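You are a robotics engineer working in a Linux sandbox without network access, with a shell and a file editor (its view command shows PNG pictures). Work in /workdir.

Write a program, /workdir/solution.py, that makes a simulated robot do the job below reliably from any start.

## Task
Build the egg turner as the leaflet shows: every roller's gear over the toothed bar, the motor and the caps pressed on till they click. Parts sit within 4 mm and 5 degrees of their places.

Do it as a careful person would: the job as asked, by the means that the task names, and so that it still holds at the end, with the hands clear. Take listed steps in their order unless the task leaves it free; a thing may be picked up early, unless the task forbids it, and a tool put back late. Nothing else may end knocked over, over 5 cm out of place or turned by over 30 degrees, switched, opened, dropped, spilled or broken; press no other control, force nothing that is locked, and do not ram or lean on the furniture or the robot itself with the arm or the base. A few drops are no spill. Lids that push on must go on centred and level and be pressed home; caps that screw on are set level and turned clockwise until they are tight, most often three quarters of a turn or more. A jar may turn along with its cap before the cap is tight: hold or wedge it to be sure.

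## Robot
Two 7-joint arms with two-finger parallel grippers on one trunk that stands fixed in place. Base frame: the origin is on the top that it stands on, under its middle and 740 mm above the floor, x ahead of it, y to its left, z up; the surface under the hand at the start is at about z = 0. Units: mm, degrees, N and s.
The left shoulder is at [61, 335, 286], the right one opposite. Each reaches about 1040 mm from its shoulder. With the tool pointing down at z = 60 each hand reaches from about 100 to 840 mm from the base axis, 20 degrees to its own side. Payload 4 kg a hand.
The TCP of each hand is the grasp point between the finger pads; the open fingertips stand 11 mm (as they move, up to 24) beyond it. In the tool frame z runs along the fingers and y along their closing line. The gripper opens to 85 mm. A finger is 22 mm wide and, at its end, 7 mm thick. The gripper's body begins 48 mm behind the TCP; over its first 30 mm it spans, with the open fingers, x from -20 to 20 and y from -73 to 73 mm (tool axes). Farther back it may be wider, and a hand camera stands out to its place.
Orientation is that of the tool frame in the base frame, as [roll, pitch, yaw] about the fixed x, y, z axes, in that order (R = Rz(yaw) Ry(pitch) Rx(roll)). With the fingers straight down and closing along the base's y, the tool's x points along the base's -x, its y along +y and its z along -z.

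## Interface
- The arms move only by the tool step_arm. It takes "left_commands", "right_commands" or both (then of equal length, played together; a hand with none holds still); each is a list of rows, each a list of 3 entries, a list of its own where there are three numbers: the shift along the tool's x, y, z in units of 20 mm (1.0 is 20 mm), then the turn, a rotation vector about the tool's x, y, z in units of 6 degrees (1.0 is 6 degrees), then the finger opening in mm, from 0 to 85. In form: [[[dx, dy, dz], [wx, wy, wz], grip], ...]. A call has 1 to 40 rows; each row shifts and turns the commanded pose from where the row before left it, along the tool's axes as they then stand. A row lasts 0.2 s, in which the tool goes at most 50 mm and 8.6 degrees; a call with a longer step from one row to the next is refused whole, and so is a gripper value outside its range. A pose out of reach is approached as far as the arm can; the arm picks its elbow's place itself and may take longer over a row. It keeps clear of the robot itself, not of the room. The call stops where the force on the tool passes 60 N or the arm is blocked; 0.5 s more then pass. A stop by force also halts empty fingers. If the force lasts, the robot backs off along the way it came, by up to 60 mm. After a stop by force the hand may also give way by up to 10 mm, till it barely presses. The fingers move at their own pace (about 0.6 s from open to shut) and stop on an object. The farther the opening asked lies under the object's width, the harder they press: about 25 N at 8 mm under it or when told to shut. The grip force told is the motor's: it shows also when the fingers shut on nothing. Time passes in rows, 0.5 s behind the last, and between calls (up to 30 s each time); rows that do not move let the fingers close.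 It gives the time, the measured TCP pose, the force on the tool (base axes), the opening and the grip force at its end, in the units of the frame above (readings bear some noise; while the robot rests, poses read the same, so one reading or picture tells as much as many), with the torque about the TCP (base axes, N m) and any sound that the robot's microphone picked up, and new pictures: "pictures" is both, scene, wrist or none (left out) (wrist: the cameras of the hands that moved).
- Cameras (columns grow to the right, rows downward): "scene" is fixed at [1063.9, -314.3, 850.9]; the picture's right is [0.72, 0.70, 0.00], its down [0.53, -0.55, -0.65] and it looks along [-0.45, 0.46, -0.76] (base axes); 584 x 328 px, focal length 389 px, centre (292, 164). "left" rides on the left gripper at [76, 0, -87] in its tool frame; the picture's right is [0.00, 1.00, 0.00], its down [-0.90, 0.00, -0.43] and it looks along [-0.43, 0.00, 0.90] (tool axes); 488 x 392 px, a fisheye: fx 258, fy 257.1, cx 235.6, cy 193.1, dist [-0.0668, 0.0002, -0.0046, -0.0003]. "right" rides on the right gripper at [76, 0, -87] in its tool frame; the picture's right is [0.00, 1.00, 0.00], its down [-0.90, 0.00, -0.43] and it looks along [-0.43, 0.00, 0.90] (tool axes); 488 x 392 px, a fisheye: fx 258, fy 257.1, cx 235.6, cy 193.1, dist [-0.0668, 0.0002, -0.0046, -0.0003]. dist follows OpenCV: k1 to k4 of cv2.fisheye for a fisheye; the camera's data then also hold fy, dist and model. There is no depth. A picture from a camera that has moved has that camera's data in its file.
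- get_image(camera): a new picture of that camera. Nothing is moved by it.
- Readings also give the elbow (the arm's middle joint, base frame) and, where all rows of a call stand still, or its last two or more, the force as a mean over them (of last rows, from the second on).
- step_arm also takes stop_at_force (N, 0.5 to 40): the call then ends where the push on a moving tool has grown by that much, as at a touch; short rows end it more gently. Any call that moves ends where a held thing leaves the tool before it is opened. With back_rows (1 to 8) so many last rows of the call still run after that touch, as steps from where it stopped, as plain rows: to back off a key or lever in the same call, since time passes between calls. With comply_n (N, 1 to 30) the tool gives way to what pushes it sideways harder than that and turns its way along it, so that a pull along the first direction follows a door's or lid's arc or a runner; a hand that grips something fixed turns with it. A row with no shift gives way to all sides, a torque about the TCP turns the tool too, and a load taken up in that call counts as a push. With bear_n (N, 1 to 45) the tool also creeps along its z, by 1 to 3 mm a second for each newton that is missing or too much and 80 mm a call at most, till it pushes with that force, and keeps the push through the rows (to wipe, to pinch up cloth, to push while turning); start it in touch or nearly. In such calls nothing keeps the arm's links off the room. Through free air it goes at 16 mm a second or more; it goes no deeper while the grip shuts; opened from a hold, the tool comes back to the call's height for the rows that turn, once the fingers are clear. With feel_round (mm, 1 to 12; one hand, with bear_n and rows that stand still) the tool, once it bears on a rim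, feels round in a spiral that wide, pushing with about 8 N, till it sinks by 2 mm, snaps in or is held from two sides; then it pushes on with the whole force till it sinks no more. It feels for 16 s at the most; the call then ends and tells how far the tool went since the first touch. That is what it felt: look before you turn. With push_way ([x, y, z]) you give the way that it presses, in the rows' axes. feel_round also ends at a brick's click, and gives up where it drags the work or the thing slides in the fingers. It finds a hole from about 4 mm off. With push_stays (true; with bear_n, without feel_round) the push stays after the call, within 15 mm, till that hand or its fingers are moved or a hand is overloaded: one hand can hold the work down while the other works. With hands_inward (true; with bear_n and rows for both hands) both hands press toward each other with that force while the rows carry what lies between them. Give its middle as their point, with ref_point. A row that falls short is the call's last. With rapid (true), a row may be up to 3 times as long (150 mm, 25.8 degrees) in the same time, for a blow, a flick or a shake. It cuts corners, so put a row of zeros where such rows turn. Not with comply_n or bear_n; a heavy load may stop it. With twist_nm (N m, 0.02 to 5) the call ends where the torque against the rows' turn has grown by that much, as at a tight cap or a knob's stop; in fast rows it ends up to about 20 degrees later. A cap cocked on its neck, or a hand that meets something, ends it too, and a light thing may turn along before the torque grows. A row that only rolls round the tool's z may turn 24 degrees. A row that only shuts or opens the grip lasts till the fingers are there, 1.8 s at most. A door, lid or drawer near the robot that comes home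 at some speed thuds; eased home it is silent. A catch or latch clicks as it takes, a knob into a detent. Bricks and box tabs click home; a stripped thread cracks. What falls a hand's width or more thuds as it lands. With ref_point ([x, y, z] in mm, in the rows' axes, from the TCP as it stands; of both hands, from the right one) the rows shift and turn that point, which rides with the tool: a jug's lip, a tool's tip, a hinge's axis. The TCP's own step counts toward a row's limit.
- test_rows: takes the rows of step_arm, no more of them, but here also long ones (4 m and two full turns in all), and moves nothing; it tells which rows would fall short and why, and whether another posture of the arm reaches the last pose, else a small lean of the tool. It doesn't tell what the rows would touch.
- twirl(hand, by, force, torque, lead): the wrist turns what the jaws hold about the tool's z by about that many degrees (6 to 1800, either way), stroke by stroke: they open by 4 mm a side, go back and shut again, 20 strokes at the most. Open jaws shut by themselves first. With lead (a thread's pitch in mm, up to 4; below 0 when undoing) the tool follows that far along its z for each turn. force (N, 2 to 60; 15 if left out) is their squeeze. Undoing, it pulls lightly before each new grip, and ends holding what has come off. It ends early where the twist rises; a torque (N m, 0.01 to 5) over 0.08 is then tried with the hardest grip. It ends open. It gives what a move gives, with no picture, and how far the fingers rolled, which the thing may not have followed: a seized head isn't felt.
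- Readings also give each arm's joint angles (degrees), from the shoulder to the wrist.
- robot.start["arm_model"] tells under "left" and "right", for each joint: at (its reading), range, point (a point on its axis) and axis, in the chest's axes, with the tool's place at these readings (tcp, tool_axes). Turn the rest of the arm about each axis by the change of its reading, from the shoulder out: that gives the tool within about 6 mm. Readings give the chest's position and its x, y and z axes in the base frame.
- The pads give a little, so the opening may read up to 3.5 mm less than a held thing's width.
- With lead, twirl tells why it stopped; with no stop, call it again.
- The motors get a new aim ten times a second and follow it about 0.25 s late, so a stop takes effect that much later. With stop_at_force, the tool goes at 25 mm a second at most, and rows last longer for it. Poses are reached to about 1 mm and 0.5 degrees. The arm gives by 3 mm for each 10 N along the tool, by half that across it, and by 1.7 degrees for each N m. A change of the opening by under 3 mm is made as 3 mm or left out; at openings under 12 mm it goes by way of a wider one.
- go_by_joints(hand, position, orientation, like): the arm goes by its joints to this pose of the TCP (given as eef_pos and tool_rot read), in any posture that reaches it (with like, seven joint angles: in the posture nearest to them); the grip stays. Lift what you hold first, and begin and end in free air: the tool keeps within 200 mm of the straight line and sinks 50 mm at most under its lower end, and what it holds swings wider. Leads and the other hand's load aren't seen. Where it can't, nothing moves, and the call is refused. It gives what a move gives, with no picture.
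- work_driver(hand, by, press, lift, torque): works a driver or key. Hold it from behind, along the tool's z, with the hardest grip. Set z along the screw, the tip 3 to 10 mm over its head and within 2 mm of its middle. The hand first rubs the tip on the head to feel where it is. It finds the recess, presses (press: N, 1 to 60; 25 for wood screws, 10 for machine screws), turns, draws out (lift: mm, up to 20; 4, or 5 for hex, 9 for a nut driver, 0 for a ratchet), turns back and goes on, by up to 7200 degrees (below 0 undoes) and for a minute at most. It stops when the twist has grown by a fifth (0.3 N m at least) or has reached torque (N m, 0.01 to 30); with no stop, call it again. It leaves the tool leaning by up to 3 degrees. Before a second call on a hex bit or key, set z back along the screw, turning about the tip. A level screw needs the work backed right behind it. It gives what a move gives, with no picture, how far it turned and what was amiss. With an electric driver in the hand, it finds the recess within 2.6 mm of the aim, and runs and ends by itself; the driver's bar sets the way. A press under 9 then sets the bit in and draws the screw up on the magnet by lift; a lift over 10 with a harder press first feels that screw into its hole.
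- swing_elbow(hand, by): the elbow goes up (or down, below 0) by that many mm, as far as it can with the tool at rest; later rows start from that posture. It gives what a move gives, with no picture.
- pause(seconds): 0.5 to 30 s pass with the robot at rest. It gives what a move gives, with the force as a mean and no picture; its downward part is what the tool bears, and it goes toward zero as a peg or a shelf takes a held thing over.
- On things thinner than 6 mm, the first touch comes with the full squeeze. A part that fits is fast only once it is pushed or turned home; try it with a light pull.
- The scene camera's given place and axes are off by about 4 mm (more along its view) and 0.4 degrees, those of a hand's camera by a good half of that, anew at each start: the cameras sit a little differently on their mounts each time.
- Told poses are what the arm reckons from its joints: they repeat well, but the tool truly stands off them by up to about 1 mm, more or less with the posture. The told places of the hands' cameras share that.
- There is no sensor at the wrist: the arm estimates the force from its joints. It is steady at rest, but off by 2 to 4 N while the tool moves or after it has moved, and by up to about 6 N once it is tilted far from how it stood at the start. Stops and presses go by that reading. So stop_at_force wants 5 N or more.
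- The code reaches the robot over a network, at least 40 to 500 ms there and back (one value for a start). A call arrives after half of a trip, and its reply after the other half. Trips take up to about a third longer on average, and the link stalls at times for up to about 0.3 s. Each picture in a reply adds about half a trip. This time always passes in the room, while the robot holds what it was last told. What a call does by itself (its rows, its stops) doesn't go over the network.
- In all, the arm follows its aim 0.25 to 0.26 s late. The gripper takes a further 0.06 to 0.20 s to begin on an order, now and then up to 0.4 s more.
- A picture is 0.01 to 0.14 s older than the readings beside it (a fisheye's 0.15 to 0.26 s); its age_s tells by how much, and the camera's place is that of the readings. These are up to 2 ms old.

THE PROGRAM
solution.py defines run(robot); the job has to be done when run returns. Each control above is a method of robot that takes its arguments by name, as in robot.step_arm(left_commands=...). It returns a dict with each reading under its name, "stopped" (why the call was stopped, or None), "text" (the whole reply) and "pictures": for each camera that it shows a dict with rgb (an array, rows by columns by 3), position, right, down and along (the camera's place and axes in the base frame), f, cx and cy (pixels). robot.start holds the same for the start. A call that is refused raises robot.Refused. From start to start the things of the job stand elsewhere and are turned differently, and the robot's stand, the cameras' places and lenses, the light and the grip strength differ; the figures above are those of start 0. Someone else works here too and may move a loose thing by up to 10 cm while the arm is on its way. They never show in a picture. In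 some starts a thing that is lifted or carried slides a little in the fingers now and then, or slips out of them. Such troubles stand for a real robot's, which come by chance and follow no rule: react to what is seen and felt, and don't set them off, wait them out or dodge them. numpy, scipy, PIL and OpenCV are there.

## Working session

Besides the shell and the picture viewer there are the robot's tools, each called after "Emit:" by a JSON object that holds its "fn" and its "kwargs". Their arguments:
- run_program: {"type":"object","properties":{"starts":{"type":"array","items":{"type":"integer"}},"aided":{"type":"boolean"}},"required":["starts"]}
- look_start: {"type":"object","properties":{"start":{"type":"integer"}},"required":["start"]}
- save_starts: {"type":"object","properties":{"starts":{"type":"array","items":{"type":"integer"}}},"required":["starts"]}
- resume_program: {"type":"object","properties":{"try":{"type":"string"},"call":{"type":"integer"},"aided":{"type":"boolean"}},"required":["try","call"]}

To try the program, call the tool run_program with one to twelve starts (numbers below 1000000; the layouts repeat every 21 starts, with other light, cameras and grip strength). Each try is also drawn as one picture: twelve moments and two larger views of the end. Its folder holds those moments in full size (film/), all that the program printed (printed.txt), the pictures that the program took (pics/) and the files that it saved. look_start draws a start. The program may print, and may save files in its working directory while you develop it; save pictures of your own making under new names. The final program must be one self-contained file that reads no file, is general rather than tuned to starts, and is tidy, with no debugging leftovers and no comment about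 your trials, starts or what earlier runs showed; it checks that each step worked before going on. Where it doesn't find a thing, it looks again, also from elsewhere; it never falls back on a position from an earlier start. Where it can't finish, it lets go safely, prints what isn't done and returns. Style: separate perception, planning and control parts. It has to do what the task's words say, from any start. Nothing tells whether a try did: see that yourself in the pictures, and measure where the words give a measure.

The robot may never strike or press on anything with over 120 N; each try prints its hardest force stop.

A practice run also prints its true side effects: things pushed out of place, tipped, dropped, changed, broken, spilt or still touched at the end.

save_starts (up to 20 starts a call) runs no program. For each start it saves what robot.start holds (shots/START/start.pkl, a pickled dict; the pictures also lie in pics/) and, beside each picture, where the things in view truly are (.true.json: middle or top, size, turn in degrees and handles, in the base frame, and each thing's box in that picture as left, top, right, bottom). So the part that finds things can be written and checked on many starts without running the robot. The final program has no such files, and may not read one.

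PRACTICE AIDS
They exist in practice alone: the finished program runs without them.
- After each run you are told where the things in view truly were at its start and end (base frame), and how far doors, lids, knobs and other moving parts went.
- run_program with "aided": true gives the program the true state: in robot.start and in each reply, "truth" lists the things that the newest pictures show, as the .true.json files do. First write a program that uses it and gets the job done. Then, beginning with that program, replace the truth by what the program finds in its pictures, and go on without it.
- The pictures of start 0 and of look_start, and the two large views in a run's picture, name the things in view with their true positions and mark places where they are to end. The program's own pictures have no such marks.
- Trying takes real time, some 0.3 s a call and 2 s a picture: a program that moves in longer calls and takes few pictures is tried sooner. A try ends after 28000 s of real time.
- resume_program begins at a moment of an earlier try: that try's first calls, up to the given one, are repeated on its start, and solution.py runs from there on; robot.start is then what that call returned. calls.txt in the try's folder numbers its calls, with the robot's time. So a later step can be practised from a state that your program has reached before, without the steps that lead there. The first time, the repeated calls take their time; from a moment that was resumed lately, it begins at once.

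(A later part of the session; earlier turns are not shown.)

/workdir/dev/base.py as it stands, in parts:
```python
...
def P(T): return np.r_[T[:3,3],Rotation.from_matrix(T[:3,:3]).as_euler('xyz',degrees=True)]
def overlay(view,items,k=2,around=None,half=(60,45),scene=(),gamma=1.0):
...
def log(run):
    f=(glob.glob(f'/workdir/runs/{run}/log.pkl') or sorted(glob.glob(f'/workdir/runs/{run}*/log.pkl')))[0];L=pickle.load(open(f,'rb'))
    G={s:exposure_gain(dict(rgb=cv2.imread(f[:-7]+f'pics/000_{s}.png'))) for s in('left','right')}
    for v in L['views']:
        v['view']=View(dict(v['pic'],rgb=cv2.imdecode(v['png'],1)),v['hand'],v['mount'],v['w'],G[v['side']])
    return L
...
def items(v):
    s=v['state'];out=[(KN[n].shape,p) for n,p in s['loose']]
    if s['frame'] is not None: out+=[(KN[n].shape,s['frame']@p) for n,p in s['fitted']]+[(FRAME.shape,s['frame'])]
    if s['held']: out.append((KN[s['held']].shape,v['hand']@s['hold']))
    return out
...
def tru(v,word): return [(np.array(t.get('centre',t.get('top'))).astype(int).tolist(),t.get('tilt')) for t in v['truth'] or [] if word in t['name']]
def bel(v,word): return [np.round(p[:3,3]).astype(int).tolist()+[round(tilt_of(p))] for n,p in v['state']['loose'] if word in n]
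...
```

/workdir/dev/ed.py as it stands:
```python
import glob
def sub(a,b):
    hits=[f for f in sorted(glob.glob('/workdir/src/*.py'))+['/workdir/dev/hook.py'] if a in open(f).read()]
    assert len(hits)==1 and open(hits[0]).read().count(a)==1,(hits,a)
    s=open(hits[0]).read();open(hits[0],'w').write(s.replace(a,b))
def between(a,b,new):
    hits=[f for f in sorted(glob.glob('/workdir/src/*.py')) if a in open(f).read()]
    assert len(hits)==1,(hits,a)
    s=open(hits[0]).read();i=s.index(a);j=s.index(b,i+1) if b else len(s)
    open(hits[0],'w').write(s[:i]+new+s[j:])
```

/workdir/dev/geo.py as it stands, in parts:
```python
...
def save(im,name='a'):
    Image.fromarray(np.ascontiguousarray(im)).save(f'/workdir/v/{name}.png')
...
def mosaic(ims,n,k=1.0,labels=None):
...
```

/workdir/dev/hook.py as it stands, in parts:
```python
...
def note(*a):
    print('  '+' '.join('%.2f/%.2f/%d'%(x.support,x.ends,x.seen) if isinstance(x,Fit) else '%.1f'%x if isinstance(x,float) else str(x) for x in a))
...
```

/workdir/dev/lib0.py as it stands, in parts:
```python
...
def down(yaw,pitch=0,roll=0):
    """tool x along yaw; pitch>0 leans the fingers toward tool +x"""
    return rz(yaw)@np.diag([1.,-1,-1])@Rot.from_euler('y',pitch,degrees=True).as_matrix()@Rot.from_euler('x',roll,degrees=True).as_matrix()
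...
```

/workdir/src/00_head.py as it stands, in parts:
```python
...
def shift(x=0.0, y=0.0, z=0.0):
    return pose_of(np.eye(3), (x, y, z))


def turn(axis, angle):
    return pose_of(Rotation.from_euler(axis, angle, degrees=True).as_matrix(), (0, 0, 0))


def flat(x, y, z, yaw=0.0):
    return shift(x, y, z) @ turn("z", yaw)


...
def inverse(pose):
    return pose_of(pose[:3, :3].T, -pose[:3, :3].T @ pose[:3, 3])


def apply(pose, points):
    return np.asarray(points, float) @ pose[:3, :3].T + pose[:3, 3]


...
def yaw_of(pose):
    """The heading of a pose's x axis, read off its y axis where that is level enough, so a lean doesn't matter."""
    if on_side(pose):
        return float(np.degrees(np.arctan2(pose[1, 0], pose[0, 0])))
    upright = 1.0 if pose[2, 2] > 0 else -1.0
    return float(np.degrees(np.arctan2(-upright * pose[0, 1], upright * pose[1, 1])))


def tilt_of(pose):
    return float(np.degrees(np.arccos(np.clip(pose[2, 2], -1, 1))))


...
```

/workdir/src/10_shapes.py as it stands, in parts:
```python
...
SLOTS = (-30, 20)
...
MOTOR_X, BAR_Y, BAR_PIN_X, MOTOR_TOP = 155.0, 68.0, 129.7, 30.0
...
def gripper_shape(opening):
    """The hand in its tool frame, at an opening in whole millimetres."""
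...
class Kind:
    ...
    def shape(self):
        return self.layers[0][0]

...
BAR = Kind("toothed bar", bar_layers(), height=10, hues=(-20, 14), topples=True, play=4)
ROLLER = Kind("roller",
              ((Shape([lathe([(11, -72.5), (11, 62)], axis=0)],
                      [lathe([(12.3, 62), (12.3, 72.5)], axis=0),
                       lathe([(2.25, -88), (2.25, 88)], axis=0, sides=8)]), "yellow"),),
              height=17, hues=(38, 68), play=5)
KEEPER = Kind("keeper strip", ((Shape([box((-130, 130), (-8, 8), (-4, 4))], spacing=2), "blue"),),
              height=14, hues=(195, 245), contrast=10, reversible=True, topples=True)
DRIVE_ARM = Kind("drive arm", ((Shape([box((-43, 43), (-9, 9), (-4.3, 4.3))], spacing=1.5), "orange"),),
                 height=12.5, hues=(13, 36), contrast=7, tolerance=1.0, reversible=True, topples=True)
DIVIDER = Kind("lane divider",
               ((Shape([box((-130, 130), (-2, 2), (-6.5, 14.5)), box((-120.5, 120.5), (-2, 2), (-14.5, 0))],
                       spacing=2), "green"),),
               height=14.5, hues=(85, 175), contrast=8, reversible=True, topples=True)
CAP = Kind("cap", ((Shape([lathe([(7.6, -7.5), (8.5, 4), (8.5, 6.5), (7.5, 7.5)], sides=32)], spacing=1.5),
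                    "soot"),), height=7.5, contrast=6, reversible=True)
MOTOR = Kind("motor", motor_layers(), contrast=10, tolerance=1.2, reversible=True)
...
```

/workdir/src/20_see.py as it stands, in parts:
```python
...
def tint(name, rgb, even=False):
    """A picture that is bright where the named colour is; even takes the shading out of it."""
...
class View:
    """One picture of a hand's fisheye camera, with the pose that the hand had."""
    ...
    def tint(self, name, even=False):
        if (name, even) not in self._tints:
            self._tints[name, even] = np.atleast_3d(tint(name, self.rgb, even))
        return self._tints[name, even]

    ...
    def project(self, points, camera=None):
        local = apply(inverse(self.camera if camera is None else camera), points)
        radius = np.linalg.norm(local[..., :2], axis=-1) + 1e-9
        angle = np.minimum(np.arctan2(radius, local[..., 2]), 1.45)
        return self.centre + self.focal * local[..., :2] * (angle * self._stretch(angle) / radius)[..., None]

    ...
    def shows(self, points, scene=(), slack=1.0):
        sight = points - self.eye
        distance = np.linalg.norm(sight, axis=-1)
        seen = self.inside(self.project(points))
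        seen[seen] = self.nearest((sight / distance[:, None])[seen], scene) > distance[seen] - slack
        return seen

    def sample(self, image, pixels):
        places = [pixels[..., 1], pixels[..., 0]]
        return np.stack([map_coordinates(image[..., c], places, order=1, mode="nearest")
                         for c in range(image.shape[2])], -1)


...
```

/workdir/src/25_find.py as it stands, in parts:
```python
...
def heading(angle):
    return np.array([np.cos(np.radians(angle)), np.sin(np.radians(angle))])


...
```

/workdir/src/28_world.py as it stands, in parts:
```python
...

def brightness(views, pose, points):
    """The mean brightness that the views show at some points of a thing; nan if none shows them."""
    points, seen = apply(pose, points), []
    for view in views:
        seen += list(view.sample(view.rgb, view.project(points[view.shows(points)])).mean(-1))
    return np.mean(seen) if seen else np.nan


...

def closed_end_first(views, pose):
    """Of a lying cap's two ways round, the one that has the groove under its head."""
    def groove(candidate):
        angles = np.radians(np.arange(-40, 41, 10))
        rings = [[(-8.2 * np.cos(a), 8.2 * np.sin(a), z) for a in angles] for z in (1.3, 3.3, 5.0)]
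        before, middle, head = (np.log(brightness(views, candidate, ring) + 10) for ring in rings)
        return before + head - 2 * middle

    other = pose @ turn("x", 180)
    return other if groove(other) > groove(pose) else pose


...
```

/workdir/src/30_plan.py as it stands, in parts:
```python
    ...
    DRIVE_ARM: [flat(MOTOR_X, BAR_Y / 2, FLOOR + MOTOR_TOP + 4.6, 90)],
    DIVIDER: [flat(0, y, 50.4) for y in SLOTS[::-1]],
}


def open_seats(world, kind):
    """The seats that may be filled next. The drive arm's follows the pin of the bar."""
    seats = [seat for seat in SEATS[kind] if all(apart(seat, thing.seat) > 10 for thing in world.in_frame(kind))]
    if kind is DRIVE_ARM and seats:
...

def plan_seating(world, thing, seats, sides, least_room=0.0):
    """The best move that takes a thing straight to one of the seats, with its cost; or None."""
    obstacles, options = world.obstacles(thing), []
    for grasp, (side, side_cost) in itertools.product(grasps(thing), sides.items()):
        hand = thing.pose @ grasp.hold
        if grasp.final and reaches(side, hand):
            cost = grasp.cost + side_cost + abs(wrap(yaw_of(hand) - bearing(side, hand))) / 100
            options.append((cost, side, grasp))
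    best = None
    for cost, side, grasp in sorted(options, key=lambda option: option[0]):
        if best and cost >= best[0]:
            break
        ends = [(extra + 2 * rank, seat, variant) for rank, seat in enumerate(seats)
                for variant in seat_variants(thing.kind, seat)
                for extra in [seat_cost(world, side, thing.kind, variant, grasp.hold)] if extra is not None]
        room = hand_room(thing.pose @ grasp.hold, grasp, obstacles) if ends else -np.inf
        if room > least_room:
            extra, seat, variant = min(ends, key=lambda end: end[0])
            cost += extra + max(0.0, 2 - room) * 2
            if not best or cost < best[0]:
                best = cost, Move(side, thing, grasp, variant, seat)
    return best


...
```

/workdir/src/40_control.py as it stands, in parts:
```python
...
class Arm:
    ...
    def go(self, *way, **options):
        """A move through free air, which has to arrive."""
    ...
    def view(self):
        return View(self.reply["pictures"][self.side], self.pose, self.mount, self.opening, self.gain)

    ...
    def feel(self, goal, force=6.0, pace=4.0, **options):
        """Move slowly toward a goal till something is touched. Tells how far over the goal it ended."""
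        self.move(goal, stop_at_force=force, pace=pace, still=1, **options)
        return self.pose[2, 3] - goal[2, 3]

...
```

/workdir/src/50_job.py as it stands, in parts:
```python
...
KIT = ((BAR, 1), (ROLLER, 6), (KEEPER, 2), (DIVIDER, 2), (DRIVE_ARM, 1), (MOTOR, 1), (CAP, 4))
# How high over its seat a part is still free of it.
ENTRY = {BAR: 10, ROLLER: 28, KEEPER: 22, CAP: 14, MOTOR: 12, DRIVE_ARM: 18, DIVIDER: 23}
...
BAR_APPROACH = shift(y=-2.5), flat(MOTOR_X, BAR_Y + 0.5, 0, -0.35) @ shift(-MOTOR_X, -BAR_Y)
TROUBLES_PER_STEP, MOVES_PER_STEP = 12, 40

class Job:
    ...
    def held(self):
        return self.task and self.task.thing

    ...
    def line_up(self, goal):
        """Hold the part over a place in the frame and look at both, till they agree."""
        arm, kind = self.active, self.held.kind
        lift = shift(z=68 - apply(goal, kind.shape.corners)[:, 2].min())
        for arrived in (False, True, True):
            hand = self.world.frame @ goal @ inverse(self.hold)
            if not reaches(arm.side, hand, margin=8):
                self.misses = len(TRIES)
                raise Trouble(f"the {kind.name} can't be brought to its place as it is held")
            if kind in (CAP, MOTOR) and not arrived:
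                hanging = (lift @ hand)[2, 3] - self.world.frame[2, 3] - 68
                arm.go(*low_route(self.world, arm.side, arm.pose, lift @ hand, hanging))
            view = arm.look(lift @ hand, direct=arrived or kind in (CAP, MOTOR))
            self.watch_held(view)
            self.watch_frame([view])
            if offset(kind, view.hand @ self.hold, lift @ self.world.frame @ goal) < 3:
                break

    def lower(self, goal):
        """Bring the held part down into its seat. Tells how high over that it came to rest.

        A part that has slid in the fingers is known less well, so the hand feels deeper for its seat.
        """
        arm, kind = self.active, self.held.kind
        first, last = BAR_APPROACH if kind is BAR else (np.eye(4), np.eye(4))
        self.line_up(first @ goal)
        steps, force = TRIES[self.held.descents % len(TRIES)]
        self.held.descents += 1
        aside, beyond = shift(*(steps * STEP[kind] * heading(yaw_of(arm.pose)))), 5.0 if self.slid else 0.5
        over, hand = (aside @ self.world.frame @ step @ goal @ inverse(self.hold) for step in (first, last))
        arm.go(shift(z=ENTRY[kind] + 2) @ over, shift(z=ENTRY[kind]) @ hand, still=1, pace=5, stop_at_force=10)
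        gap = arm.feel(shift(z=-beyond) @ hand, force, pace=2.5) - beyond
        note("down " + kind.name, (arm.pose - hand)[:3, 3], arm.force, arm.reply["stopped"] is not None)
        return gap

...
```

```bash
cd /workdir; for s in 402 408; do echo == $s; grep -B3 -A7 "roller didn't" runs/025_start$s/printed.txt | grep -v "review\|recover\|^Trouble\|^ *$" | cut -c1-100 | head -24; done; cd dev; cat > t.py <<'E'
from base import *
for n in ('025_start402','025_start408'):
  L=log(n);print(n)
  for i,v in enumerate(L['views']):
    s=v['state']
    if s['held']!='roller': continue
    b=P(v['hand']@s['hold'])
    ts=[t for t in v['truth'] or [] if 'roller' in t['name']]
    t=min(ts,key=lambda t:np.linalg.norm(np.array(t['centre'])-b[:3]))
    c=L['calls'][min(v['call']+1,len(L['calls'])-1)]
    print(i,v['side'][0],v['who'][0],'yaw %.0f lean %.0f'%(yaw_of(v['hand']),180-tilt_of(v['hand'])),b[[0,1,2,4]].round(1),'true',t['centre'],'tilt',t['tilt'],'frame x %.1f'%s['frame'][0,3])
E
python t.py | cut -c1-200
```

```text
== 402
[c34 v21 t164] pick left roller cost 1.0 [ 500. -187.   26.]
  held 0.93/0.50/89  [-0.  -0.1 -0.1  0.  -0.1 -0. ]
  down roller [0.1 0.5 7.8] [-3.8 -0.3  2.1] True
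  held 0.93/0.58/89  [ 0.  -0.1 -0.1  0.  -0.1 -0. ]
  down roller [ 0.6  0.4 -0.8] [-0.9 -1.5  0.8] False
  gap -0.5 0.90/0.60/83
  check roller 1.00/1.00/224 [ 0.8 -0.2  0.5] [0.8 0.1 1.3]
[c54 v29 t223] pick left roller cost 1.2 [ 553. -176.   25.]
  held 1.00/1.00/99 SLID [ 0.9 -0.  -0.5  0.  -5.5 -0. ]
  held 1.00/1.00/99  [-0.  -0.  -0.1  0.  -0.3 -0. ]
  down roller [ 0.7  0.1 12.5] [-2.3  0.8 -0.7] True
  held 0.83/1.00/99  [-0.3  0.  -1.3 -0.   1.4 -0. ]
  held 0.82/1.00/98  [-0.3  0.  -1.3 -0.   1.4 -0. ]
  down roller [0.3 0.2 7.1] [-1.4 -0.4  2.3] True
  held 1.00/1.00/95 SLID [ 0.1 -0.1 -0.6  0.   6.3  0. ]
  held 0.99/0.94/95  [ 0.   0.   0.1 -0.   0.2  0. ]
  down roller [1.5 0.2 0.2] [-2.1  1.5  6.9] False
  gap 19.7 0.95/0.76/98
[c78 v37 t287] set_down 
[c84 v39 t309] pick left roller cost 0.0 [ 500. -178.   20.]
  held 0.99/1.00/95  [ 0.2  0.  -0.4  0.   0.1  0. ]
  down roller [ 0.   0.2 -0. ] [-1.9 -1.4  2.1] False
  gap 0.3 1.00/1.00/95
  check roller 1.00/1.00/236 [ 0.7 -0.1  0.1] [ 0.7  0.6 -0.3]
== 408
[c34 v21 t150] pick left roller cost 0.0 [ 554. -137.   26.]
  held 0.89/1.00/98  [ 0.5  0.  -0.4  0.   0.1  0. ]
  down roller [1.2 0.5 8.5] [0.1 0.  0.4] True
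  held 0.96/1.00/92 SLID [ 0.8 -0.1 -1.6  0.   3.5  0.1]
  held 0.99/1.00/92  [-0.  -0.   0.   0.   0.1  0. ]
  down roller [-0.1  0.5 -2.1] [-0.1  3.   4. ] False
  gap -0.3 0.89/1.00/92
  check roller 0.85/0.81/243 [-1.1 -0.2  0.1] [-1.1 -0.6  1. ]
[c55 v30 t200] pick left roller cost 0.0 [ 502. -137.   27.]
--
  held 0.94/0.60/90 SLID [ 1.5  0.  -1.6 -0.  -1.2  0. ]
  held 0.92/0.60/91  [ 0.   0.  -0.1 -0.  -0.1  0. ]
  down roller [ 0.7 -0.1 14.9] [-0.7 -0.2  1.2] True
  held 0.93/0.50/92  [ 0.4  0.  -0.1  0.  -0.1 -0. ]
  down roller [ 0.4 -0.2 -1.8] [-0.8 -0.2  4. ] False
  gap -1.1 0.98/0.83/86
  check roller 0.94/1.00/234 [ 0.3 -0.   1.2] [0.3 0.  1. ]
[c92 v46 t284] pick right roller cost 0.0 [ 606. -136.   26.]
  held 1.00/1.00/99  [ 0.5 -0.  -0.3  0.  -0.   0. ]
025_start402
22 l line_up yaw -0 lean 0 [580.3 189.3  90.6   0.2] true [581.0, 190.0, 91.0] tilt 13 frame x 580.1
23 l line_up yaw -1 lean 0 [580.1 188.5  90.7  -0.1] true [581.0, 189.0, 92.0] tilt 13 frame x 579.7
24 l insert yaw -0 lean 0 [578.9 189.5  32.7  -0.2] true [580.0, 190.0, 34.0] tilt 13 frame x 579.9
30 l line_up yaw -0 lean 0 [580.3 153.4  90.6   0. ] true [590.0, 154.0, 90.0] tilt 21 frame x 580.1
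31 l line_up yaw 0 lean 6 [581.  153.   90.6  -0. ] true [591.0, 153.0, 91.0] tilt 20 frame x 580.1
32 l line_up yaw 0 lean 6 [580.7 153.   90.9  -0. ] true [591.0, 153.0, 94.0] tilt 23 frame x 580.1
33 l line_up yaw -0 lean 4 [579.7 153.3  90.4  -0.1] true [590.0, 154.0, 94.0] tilt 22 frame x 580.4
34 l line_up yaw -0 lean 3 [580.6 153.2  90.2  -0.7] true [591.0, 154.0, 95.0] tilt 23 frame x 580.3
35 l line_up yaw -0 lean 1 [579.4 152.9  89.6  -0.2] true [590.0, 153.0, 93.0] tilt 23 frame x 580.4
36 l insert yaw -0 lean 0 [584.2 153.2  33.4   1. ] true [594.0, 154.0, 41.0] tilt 27 frame x 580.0
40 l line_up yaw 0 lean 0 [579.5 153.1  90.5   0. ] true [580.0, 154.0, 90.0] tilt 34 frame x 580.0
41 l insert yaw -0 lean 0 [580.6 153.2  32.8   0.4] true [581.0, 154.0, 33.0] tilt 34 frame x 580.2
47 r line_up yaw -0 lean 0 [579.5 118.1  90.3  -0.2] true [579.0, 118.0, 89.0] tilt 11 frame x 580.2
48 r insert yaw -0 lean 0 [580.7 118.3  33.2   0.5] true [581.0, 118.0, 33.0] tilt 11 frame x 580.2
54 r line_up yaw 0 lean 0 [580.1  81.7  89.9   0.1] true [579.0, 82.0, 89.0] tilt 10 frame x 580.1
55 r insert yaw -0 lean 0 [580.6  82.4  33.1   0.3] true [581.0, 83.0, 33.0] tilt 10 frame x 580.6
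61 r line_up yaw -0 lean 0 [581.   45.9  90.2   0.1] true [581.0, 46.0, 89.0] tilt 13 frame x 580.4
62 r insert yaw -0 lean 0 [581.3  46.7  33.1   0.2] true [582.0, 47.0, 33.0] tilt 13 frame x 580.5
68 r line_up yaw -0 lean 0 [580.6  10.4  90.2  -0.1] true [581.0, 11.0, 90.0] tilt 20 frame x 580.4
69 r insert yaw -0 lean 0 [580.7  10.4  33.    0.2] true [581.0, 11.0, 33.0] tilt 21 frame x 580.1
025_start408
22 l line_up yaw 0 lean 0 [530.3 238.9  89.8  -0.1] true [531.0, 239.0, 90.0] tilt 10 frame x 530.1
23 l line_up yaw 0 lean 1 [529.6 238.4  90.7  -0.5] true [530.0, 239.0, 93.0] tilt 11 frame x 530.3
24 l line_up yaw 1 lean 3 [530.2 238.7  90.    0.2] true [531.0, 239.0, 93.0] tilt 10 frame x 530.3
25 l insert yaw -0 lean 4 [527.7 238.8  30.9  -0.5] true [529.0, 239.0, 34.0] tilt 10 frame x 530.5
31 l line_up yaw 0 lean 0 [529.7 203.   91.3  -0.2] true [530.0, 204.0, 91.0] tilt 13 frame x 530.2
32 l insert yaw 0 lean 0 [530.8 202.7  33.1   0.2] true [532.0, 203.0, 33.0] tilt 12 frame x 530.0
38 l line_up yaw 0 lean 0 [530.1 166.4  90.3   0.1] true [531.0, 167.0, 89.0] tilt 13 frame x 530.2
39 l line_up yaw 0 lean 1 [530.  166.2  90.3   0. ] true [532.0, 167.0, 91.0] tilt 13 frame x 529.9
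40 l line_up yaw 0 lean 1 [529.4 166.5  91.6  -0.5] true [532.0, 167.0, 93.0] tilt 13 frame x 529.9
41 l insert yaw 0 lean 1 [528.1 166.9  31.7  -0.3] true [530.0, 168.0, 33.0] tilt 12 frame x 530.0
47 r line_up yaw 0 lean 0 [530.2 130.6  90.7   0.3] true [530.0, 131.0, 91.0] tilt 10 frame x 530.1
48 r insert yaw -0 lean 0 [530.5 131.1  32.3   0.1] true [531.0, 132.0, 33.0] tilt 10 frame x 530.4
54 r line_up yaw 0 lean 0 [529.7  95.1  89.8   0. ] true [530.0, 96.0, 90.0] tilt 13 frame x 530.3
55 r insert yaw -0 lean 0 [530.4  95.4  32.5   0.2] true [531.0, 96.0, 33.0] tilt 13 frame x 530.1
61 r line_up yaw 0 lean 0 [529.9  59.6  90.6   0.3] true [530.0, 60.0, 91.0] tilt 10 frame x 530.1
62 r insert yaw -0 lean 0 [530.1  59.9  32.6  -0.1] true [531.0, 60.0, 33.0] tilt 11 frame x 530.1
```

```bash
cd /workdir/dev; cat > t.py <<'E'
from base import *
import os,multiprocessing as mp
def one(r):
    L=log(r);out=[];V=L['views']
    for i,v in enumerate(V):
        if v['who'][0]!='pick' or not v['truth'] or V[i-1]['who'][0]!='examine': continue
        s=v['state'];c=[(np.linalg.norm(p[:2,3]-v['hand'][:2,3]),n,p) for n,p in s['loose']]
        _,n,p=min(c,key=lambda x:x[0])
        if n!='roller': continue
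        T=[np.array(t['centre']) for t in v['truth'] if 'roller' in t['name']]
        if not T: continue
        t=min(T,key=lambda t:np.linalg.norm(t-p[:3,3]));o=p@flat(-10.5,0,0,180)
        wrong=np.linalg.norm(o[:2,3]-t[:2])<np.linalg.norm(p[:2,3]-t[:2])
        vs=[{k:x for k,x in vars(u['view']).items() if k not in('gripper','_tints')} for u in V[i-2:i+1]]
        for u in vs: u['rgb']=u['rgb'].astype(np.float16)
        out.append((r,i,wrong,o if wrong else p,vs,s))
    return out
R=[r for r in sorted(os.listdir('/workdir/runs')) if r[:3]>='013' and os.path.exists(f'/workdir/runs/{r}/log.pkl')]
with mp.Pool(2) as p: out=sum(p.map(one,R),[])
print(len(out),[(o[0],o[1]) for o in out if o[2]])
pickle.dump(out,open('/tmp/rollers.pkl','wb'))
E
time python t.py | cut -c1-600; cat > rl.py <<'E'
from base import *
def load():
    D=pickle.load(open('/tmp/rollers.pkl','rb'));out=[]
    for r,i,wrong,p,vs,s in D:
        V=[]
        for vv in vs:
            v=View.__new__(View);vars(v).update(vv);v.rgb=v.rgb.astype(np.float32);v._tints={};v.gripper=gripper_shape(85 if len(V)<2 else 32);V.append(v)
        out.append((r,i,wrong,p,V,s))
    return out
E
cat > t.py <<'E'
from rl import *
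D=load();gear=[(x, y, 11.5) for x in (65, 67, 69) for y in (-4, 0, 4)]
m=[(brightness(V[:2],p@flat(-10.5,0,0,180),gear)/brightness(V[:2],p,gear),k) for k,(r,i,w,p,V,s) in enumerate(D)]
print(np.nanpercentile([x for x,_ in m],[0,1,5,25,50,100]),np.isnan([x for x,_ in m]).sum())
ims=[];lab=[]
for x,k in sorted(m,key=lambda a:np.nan_to_num(a[0]))[:4]:
    r,i,w,p,V,s=D[k];print(r,i,w,round(x,2),P(p).round(0))
    for v in V[:2]:
        for e in (67,-77.5):
            ims.append(overlay(v,[],k=4,around=apply(p,(e,0,0)),half=(36,28),gamma=.7));lab.append('%s %d'%(r[-4:],e))
save(mosaic(ims,4,labels=lab))
E
python t.py
```

```text
349 [('021_start2005', 73), ('025_start402', 29)]
[0.42 1.04 1.22 1.48 1.73 2.75] 0
021_start2005 73 True 0.42 [ 606. -123.   27.    0.   -0.  -90.]
025_start402 29 True 1.0 [ 553. -187.   25.    0.    0.  -90.]
013_start35 26 False 1.01 [ 502. -135.   26.    0.   -0.  -90.]
021_start105 75 False 1.04 [ 593.  -33.   40.   -0.  -10. -127.]
real	0m30.458s
user	0m50.741s
sys	0m5.744s
```

View /workdir/v/a.png

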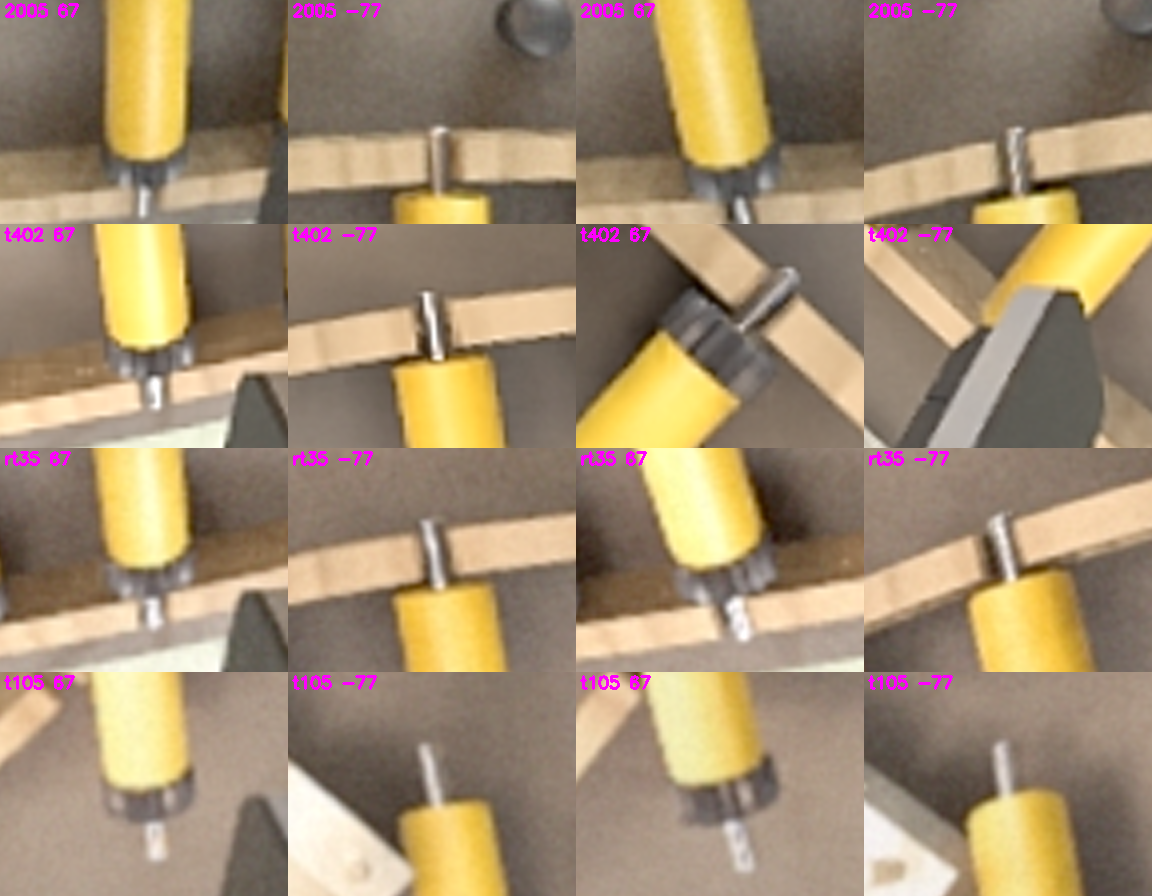

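```bash
cd /workdir/dev; cat > t.py <<'E'
from rl import *
D=[d for d in load() if (d[0],d[1])!=('021_start2005',73)]
def col(views,pose,points):
    points,seen=apply(pose,points),[]
    for v in views: seen+=list(v.sample(v.rgb,v.project(points[v.shows(points)])))
    return np.array(seen)
def ring(xs,angs): return [(x,11.5*np.sin(np.radians(a)),11.5*np.cos(np.radians(a))) for x in xs for a in angs]
for name,gear in (('old',[(x, y, 11.5) for x in (65, 67, 69) for y in (-4, 0, 4)]),('wide',ring((65,67,69),(-45,-30,30,45))),('all',ring((65,67,69),range(-45,46,15))),('all2',ring((66,68,70),range(-45,46,15)))):
    C=[(col(V[:2],p,gear),col(V[:2],p@flat(-10.5,0,0,180),gear)) for r,i,w,p,V,s in D]
    for k in (0,1,2,3,5):
      for f in (np.mean,np.median):
        g=lambda c:f(c.mean(1)+k*np.abs(c[:,0]-c[:,2]) if k==5 else c.mean(1)+k*(c[:,0]-c[:,2]))
        m=np.array([g(b)-g(a) for a,b in C]);print(name,k,f.__name__,(np.sort(m)[[0,1,2,5,17]]/np.median(m)).round(2),round(np.median(m)),[D[j][0][4:]+':%d'%D[j][1] for j in np.argsort(m)[:2]])
E
python t.py
```

```text
old 0 mean [-0.01  0.02  0.06  0.23  0.35] 51 ['start402:29', 'start35:26']
old 0 median [-0.37 -0.17 -0.13 -0.02  0.15] 54 ['start402:29', 'start310:52']
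old 1 mean [0.08 0.2  0.25 0.4  0.58] 94 ['start105:75', 'start105:53']
old 1 median [0.08 0.14 0.16 0.22 0.44] 84 ['start402:29', 'start105:53']
old 2 mean [0.09 0.15 0.21 0.53 0.66] 137 ['start105:75', 'start105:53']
old 2 median [0.14 0.17 0.29 0.39 0.54] 116 ['start105:53', 'start105:75']
old 3 mean [0.1  0.12 0.19 0.56 0.68] 181 ['start105:75', 'start105:53']
old 3 median [0.11 0.17 0.41 0.46 0.6 ] 146 ['start105:53', 'start105:75']
old 5 mean [0.09 0.1  0.17 0.5  0.66] 263 ['start105:53', 'start105:75']
old 5 median [0.11 0.18 0.25 0.28 0.61] 205 ['start105:53', 'start105:75']
wide 0 mean [-0.49 -0.42 -0.06  0.06  0.42] 83 ['start105:53', 'start105:75']
wide 0 median [-0.42 -0.4  -0.08 -0.04  0.35] 98 ['start105:53', 'start105:75']
wide 1 mean [-0.3  -0.22  0.05  0.27  0.54] 156 ['start105:53', 'start105:75']
wide 1 median [-0.26 -0.23 -0.02  0.2   0.45] 176 ['start105:53', 'start105:75']
wide 2 mean [-0.23 -0.15  0.09  0.36  0.58] 229 ['start105:53', 'start105:75']
wide 2 median [-0.22 -0.17  0.    0.23  0.47] 252 ['start105:53', 'start105:75']
wide 3 mean [-0.19 -0.11  0.11  0.38  0.57] 300 ['start105:53', 'start105:75']
wide 3 median [-0.19 -0.14  0.03  0.23  0.44] 328 ['start105:53', 'start105:75']
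wide 5 mean [-0.15 -0.08  0.13  0.39  0.53] 440 ['start105:53', 'start105:75']
wide 5 median [-0.16 -0.1   0.03  0.16  0.43] 474 ['start105:53', 'start105:75']
all 0 mean [-0.26 -0.14  0.07  0.25  0.49] 76 ['start105:53', 'start105:75']
all 0 median [-0.29 -0.17  0.02  0.24  0.44] 93 ['start105:53', 'start105:75']
all 1 mean [-0.17 -0.06  0.16  0.42  0.65] 133 ['start105:53', 'start105:75']
all 1 median [-0.23 -0.07  0.11  0.27  0.5 ] 149 ['start105:53', 'start105:75']
all 2 mean [-0.13 -0.02  0.19  0.37  0.69] 190 ['start105:53', 'start105:75']
all 2 median [-0.19 -0.02  0.16  0.32  0.51] 211 ['start105:53', 'start105:75']
all 3 mean [-0.11 -0.01  0.21  0.38  0.7 ] 247 ['start105:53', 'start105:75']
all 3 median [-0.16 -0.    0.18  0.33  0.49] 277 ['start105:53', 'start105:75']
all 5 mean [-0.09  0.01  0.19  0.4   0.64] 360 ['start105:53', 'start105:75']
all 5 median [-0.14  0.02  0.12  0.25  0.48] 405 ['start105:53', 'start105:75']
all2 0 mean [-0.27 -0.12  0.08  0.17  0.51] 77 ['start105:53', 'start105:75']
all2 0 median [-0.31 -0.18 -0.04  0.12  0.35] 95 ['start105:53', 'start105:75']
all2 1 mean [-0.17 -0.05  0.16  0.34  0.61] 136 ['start105:53', 'start105:75']
all2 1 median [-0.22 -0.05  0.13  0.26  0.41] 160 ['start105:53', 'start105:75']
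all2 2 mean [-0.14 -0.02  0.19  0.4   0.6 ] 195 ['start105:53', 'start105:75']
all2 2 median [-0.16 -0.02  0.16  0.25  0.41] 231 ['start105:53', 'start105:75']
all2 3 mean [-0.12 -0.    0.21  0.42  0.62] 253 ['start105:53', 'start105:75']
all2 3 median [-0.14  0.    0.17  0.25  0.4 ] 303 ['start105:53', 'start105:75']
all2 5 mean [-0.1   0.01  0.16  0.38  0.56] 366 ['start105:53', 'start105:75']
all2 5 median [-0.13  0.01  0.12  0.19  0.4 ] 446 ['start105:53', 'start105:75']
```

```bash
cd /workdir/dev; cat > t.py <<'E'
from base import *
import os,multiprocessing as mp,collections
def one(r):
    L=log(r);out=[];V=L['views']
    end=V[-1]['truth'] or []
    for i,v in enumerate(V):
        s=v['state']
        if v['who'][0]!='insert' or not v['truth'] or s['held'] not in('roller','lane divider'): continue
        b=v['hand']@s['hold'];w=s['held'].split()[-1]
        T=[np.array(t['centre']) for t in v['truth'] if w in t['name']]
        if not T: continue
        t=min(T,key=lambda t:np.linalg.norm(t-b[:3,3]));h=heading(yaw_of(v['hand']))
        chk=V[i+3] if i+3<len(V) else None
        u=V[i-1];bu=u['hand']@u['state']['hold'];tu=min([np.array(t['centre']) for t in u['truth'] if w in t['name']] or [np.full(3,np.nan)],key=lambda t:np.linalg.norm(t-bu[:3,3]))
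        out.append((s['held'],v['side'],(t-b[:3,3])[:2]@h,(tu-bu[:3,3])[:2]@h,(b[:2,3]-s['frame'][:2,3])@h,s['frame'][0,3]%50,t[0]%50 if w=='roller' else 0,len(s['fitted'])))
    return out
R=[r for r in sorted(os.listdir('/workdir/runs')) if r[:3] in('013','024','025') and os.path.exists(f'/workdir/runs/{r}/log.pkl')]
with mp.Pool(2) as p: out=sum(p.map(one,R),[])
for k in ('roller','lane divider'):
  for s in('left','right'):
    A=np.array([o[2:7] for o in out if o[:2]==(k,s) and abs(o[2])<4])
    if len(A): print(k,s,len(A),'true-bel insert, lineup, bel-frame, framex, truex',np.nanmean(A,0),np.nanstd(A,0))
A=np.array([o[5] for o in out if o[7]==1]);print(A.mean(),A.std())
import re
for k in('roller','lane divider','keeper strip','drive arm'):
    X=np.array([[float(x) for x in (m[0]+' '+m[1]).split()] for r in R for m in re.findall(r'check %s \S+ \[(.*?)\] \[(.*?)\]'%k,open(f'/workdir/runs/{r}/printed.txt').read())])
    X=X[np.abs(X).max(1)<4];print(k,len(X),X.mean(0),X.std(0),np.percentile(X[:,0],[1,10,50,90,99]),np.percentile(X[:,[2,5]].max(1),[90,99,100]))
E
python t.py
```

```text
roller left 85 true-bel insert, lineup, bel-frame, framex, truex [ 0.71  0.41  0.17 29.94 30.86] [0.52 0.75 0.57 0.48 0.58]
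roller right 95 true-bel insert, lineup, bel-frame, framex, truex [ 0.62  0.09  0.15 30.13 30.82] [0.56 0.61 0.49 0.51 0.52]
lane divider left 66 true-bel insert, lineup, bel-frame, framex, truex [ 0.18  0.07  0.08 30.73  0.  ] [0.57 0.68 0.67 0.96 0.  ]
29.87362502847718 0.45828388417269106
roller 108 [0.94 0.03 0.84 0.94 0.17 0.9 ] [0.55 0.36 0.51 0.55 0.38 0.57] [-0.2   0.3   0.9   1.5   2.19] [1.63 2.38 3.3 ]
lane divider 36 [ 0.23 -0.11  0.22  0.09 -0.11  0.73] [0.48 0.47 0.62 0.57 0.47 0.48] [-0.7  -0.5   0.3   0.8   0.99] [1.4 1.7 1.7]
keeper strip 39 [ 0.16 -0.22  0.69  0.18 -0.22  1.21] [0.55 0.44 0.66 0.71 0.44 0.85] [-1.09 -0.5   0.2   0.84  1.12] [2.44 3.1  3.1 ]
drive arm 18 [ 0.39 -0.14  0.34  0.39 -0.43  0.76] [0.31 0.38 0.56 0.31 0.37 0.6 ] [-0.18  0.04  0.4   0.8   1.05] [1.39 1.68 1.7 ]
```

```bash
cd /workdir/dev; cat > e.py <<'E'
from ed import *
between('def brightness(','def closed_end_first','''def colours(views, pose, points):
    """The colours that the views show at some points of a thing."""
    points = apply(pose, points)
    return np.vstack([view.sample(view.rgb, view.project(points[view.shows(points)])) for view in views])


def brightness(views, pose, points):
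    """The mean brightness at some points of a thing; nan if no view shows them."""
    seen = colours(views, pose, points)
    return seen.mean() if len(seen) else np.nan


def gear_first(views, pose):
    """Of a roller's two ways round, the one whose gear looks the more like dark grey and the less like wood."""
    def warmth(candidate):
        seen = colours(views, candidate, [(x, y, 11.5) for x in (65, 67, 69) for y in (-4, 0, 4)])
        return np.median(seen.mean(1) + 3 * tint("orange", seen)) if len(seen) else np.nan

    other = pose @ flat(-10.5, 0, 0, 180)
    return other if warmth(other) < warmth(pose) else pose


''')
sub('''contrast=10, reversible=True, topples=True)''','''contrast=10, reversible=True, topples=True, play=4.5)''')
sub('''contrast=8, reversible=True, topples=True)''','''contrast=8, reversible=True, topples=True, play=4)''')
between('# How high over its seat a part is still free of it.','TROUBLES_PER_STEP, MOVES','''# How high a part may seem to have stopped and still be let go: it is on its pins or in its slots by then.
LEEWAY = {BAR: 4, ROLLER: 6.5, KEEPER: 8, CAP: 4, MOTOR: 4, DRIVE_ARM: 7, DIVIDER: 7.5}
# Each try to seat a part: by how many steps it is shifted toward the camera's side, and how firmly it is put down.
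TRIES = ((0, 6), (-1, 10), (1, 10))
''')
sub('''def plan_seating(world''','''def way_in(kind, goal, hold, steps):
    """A held part's poses in the frame on its way into a seat, shifted by some steps toward the camera's side.

    The bar comes down clear of the rear wall, and leans on that wall, its free end first, to find its channel.
    A divider dips its far end between the end walls and leans on the one there, so the near end clears the other.
    """
    facing = flat(*apply(goal, (0, 0, kind.shape.low[2])), yaw_of(goal @ inverse(hold)))

    def pose(x, z, pitch=0.0):
        return facing @ shift(x + steps * STEP[kind], 0, z) @ turn("y", -pitch) @ inverse(facing) @ goal

    entry = ENTRY[kind]
    if kind is BAR:
        leaning = flat(MOTOR_X, BAR_Y + 0.5, 0, -0.35) @ shift(-MOTOR_X, -BAR_Y)
        return [shift(y=-2.5) @ pose(0, entry + 2), leaning @ pose(0, entry), leaning @ pose(0, 0)]
    if kind is DIVIDER:
        return [pose(2.5, entry + 2, 2.5), pose(2.5, 8, 2.5), pose(-1.2, 8, 2.5), pose(-1.2, 0)]
    return [pose(-ROLLER_OVERHANG * (kind is ROLLER), z) for z in (entry + 2, entry, 0)]


def plan_seating(world''')
sub('''    DIVIDER: [flat(0, y, 50.4) for y in SLOTS[::-1]],
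}
''','''    DIVIDER: [flat(0, y, 50.4) for y in SLOTS[::-1]],
}
# How high over its seat a part is still free of it, and how far it is shifted along its length for another try.
ENTRY = {BAR: 10, ROLLER: 28, KEEPER: 22, CAP: 14, MOTOR: 12, DRIVE_ARM: 18, DIVIDER: 23}
STEP = {BAR: 0.8, ROLLER: 1.6, KEEPER: 0.8, CAP: 0.8, MOTOR: 0.8, DRIVE_ARM: 0.8, DIVIDER: 1.0}
ROLLER_OVERHANG = 0.7           # by how much a held roller's round end stands out farther than it looks
''')
between('''        arm, kind = self.active, self.held.kind
        first, last =''','''        note("down "''','''        arm, thing, kind = self.active, self.held, self.held.kind
        steps, force = TRIES[thing.descents % len(TRIES)]
        self.line_up(goal)
        thing.descents += 1
        over, *way, hand = (self.world.frame @ pose @ inverse(self.hold) for pose in way_in(kind, goal, self.hold, steps))
        beyond = 5.0 if self.slid else 0.5
        arm.go(over, way[0], still=1, pace=5, stop_at_force=10)
        for pose in way[1:]:
            arm.feel(pose, 10, pace=2.5)
        gap = arm.feel(shift(z=-beyond) @ hand, force, pace=2.5) - beyond
''')
E
python e.py; cat > t.py <<'E'
from base import *
L=log('025_start400')
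for i in range(78,100):
    v=L['views'][i];print(i,v['who'][0],[t[0] for t in tru(v,'cap') if t[0][2]<40],bel(v,'cap'))
ims=[overlay(L['views'][i]['view'],[],k=1,gamma=.8) for i in (82,83,84)]
L=log('025_start403')
print([(i,v['who'][0],v['side']) for i,v in enumerate(L['views'][:9])])
ims+=[overlay(L['views'][i]['view'],[],k=1,gamma=.8) for i in (0,1,3)]
save(mosaic(ims,3))
E
python t.py | cut -c1-220
```

```text
78 side_views [[680, 162, 17], [739, 201, 17], [750, 105, 8], [649, -18, 17]] [[739, 201, 16, 0], [750, 105, 7, 0], [680, 162, 15, 0], [649, -18, 16, 0]]
79 examine [[680, 162, 17], [739, 201, 17], [750, 105, 8], [649, -18, 17]] [[739, 201, 16, 0], [750, 105, 7, 0], [680, 162, 15, 0], [649, -18, 16, 0]]
80 examine [[680, 162, 17], [739, 201, 17], [750, 105, 8], [649, -18, 17]] [[739, 201, 16, 0], [750, 105, 7, 0], [680, 162, 15, 0], [649, -18, 16, 0]]
81 pick [[680, 162, 17], [739, 201, 17], [750, 105, 8], [651, 47, 17]] [[739, 201, 16, 0], [750, 105, 7, 0], [680, 162, 15, 0], [649, -18, 16, 0]]
82 examine [[680, 162, 17], [739, 201, 17], [750, 105, 8], [651, 47, 17]] [[739, 201, 16, 0], [750, 105, 7, 0], [680, 162, 15, 0], [649, -18, 16, 0]]
83 examine [[680, 162, 17], [739, 201, 17], [750, 105, 8], [651, 47, 17]] [[739, 201, 16, 0], [750, 105, 7, 0], [680, 162, 15, 0], [649, -18, 16, 0]]
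84 examine [[680, 162, 17], [739, 201, 17], [750, 105, 8], [651, 47, 17]] [[739, 201, 16, 0], [750, 105, 7, 0], [680, 162, 15, 0], [649, -18, 16, 0]]
85 examine [[680, 162, 17], [739, 201, 17], [750, 105, 8], [651, 47, 17]] [[739, 201, 16, 0], [750, 105, 7, 0], [680, 162, 15, 0]]
86 examine [[680, 162, 17], [739, 201, 17], [750, 105, 8], [651, 47, 17]] [[739, 201, 16, 0], [750, 105, 7, 0], [680, 162, 15, 0]]
87 pick [[680, 162, 17], [739, 201, 17], [750, 105, 8], [651, 47, 17]] [[739, 201, 16, 0], [750, 105, 7, 0], [680, 162, 15, 0]]
88 line_up [[680, 162, 17], [750, 105, 8], [651, 47, 17]] [[750, 105, 7, 0], [680, 162, 15, 0]]
89 examine [[680, 162, 17], [750, 105, 8], [651, 47, 17]] [[750, 105, 7, 0], [680, 162, 15, 0]]
90 examine [[680, 162, 17], [750, 105, 8], [651, 47, 17]] [[750, 105, 7, 0], [680, 162, 15, 0]]
91 pick [[680, 162, 17], [750, 105, 8], [651, 47, 17]] [[750, 105, 7, 0], [680, 162, 16, 0]]
92 line_up [[750, 105, 8], [651, 47, 17]] [[750, 105, 7, 0]]
93 examine [[750, 105, 8], [651, 47, 17]] [[750, 105, 7, 0]]
94 examine [[750, 105, 8], [651, 47, 17]] [[750, 105, 7, 0]]
95 pick [[750, 105, 8], [651, 47, 17]] [[750, 105, 6, 0]]
96 line_up [[651, 47, 17]] []
97 look_over [[651, 47, 17]] []
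98 look_over [[651, 47, 17]] []
99 look_over [[651, 47, 17]] []
[(0, 'look_over', 'right'), (1, 'look_over', 'right'), (2, 'calibrate', 'right'), (3, 'calibrate', 'right'), (4, 'calibrate', 'right'), (5, 'calibrate', 'right'), (6, 'look_over', 'left'), (7, 'look_over', 'left'), (8, '
```

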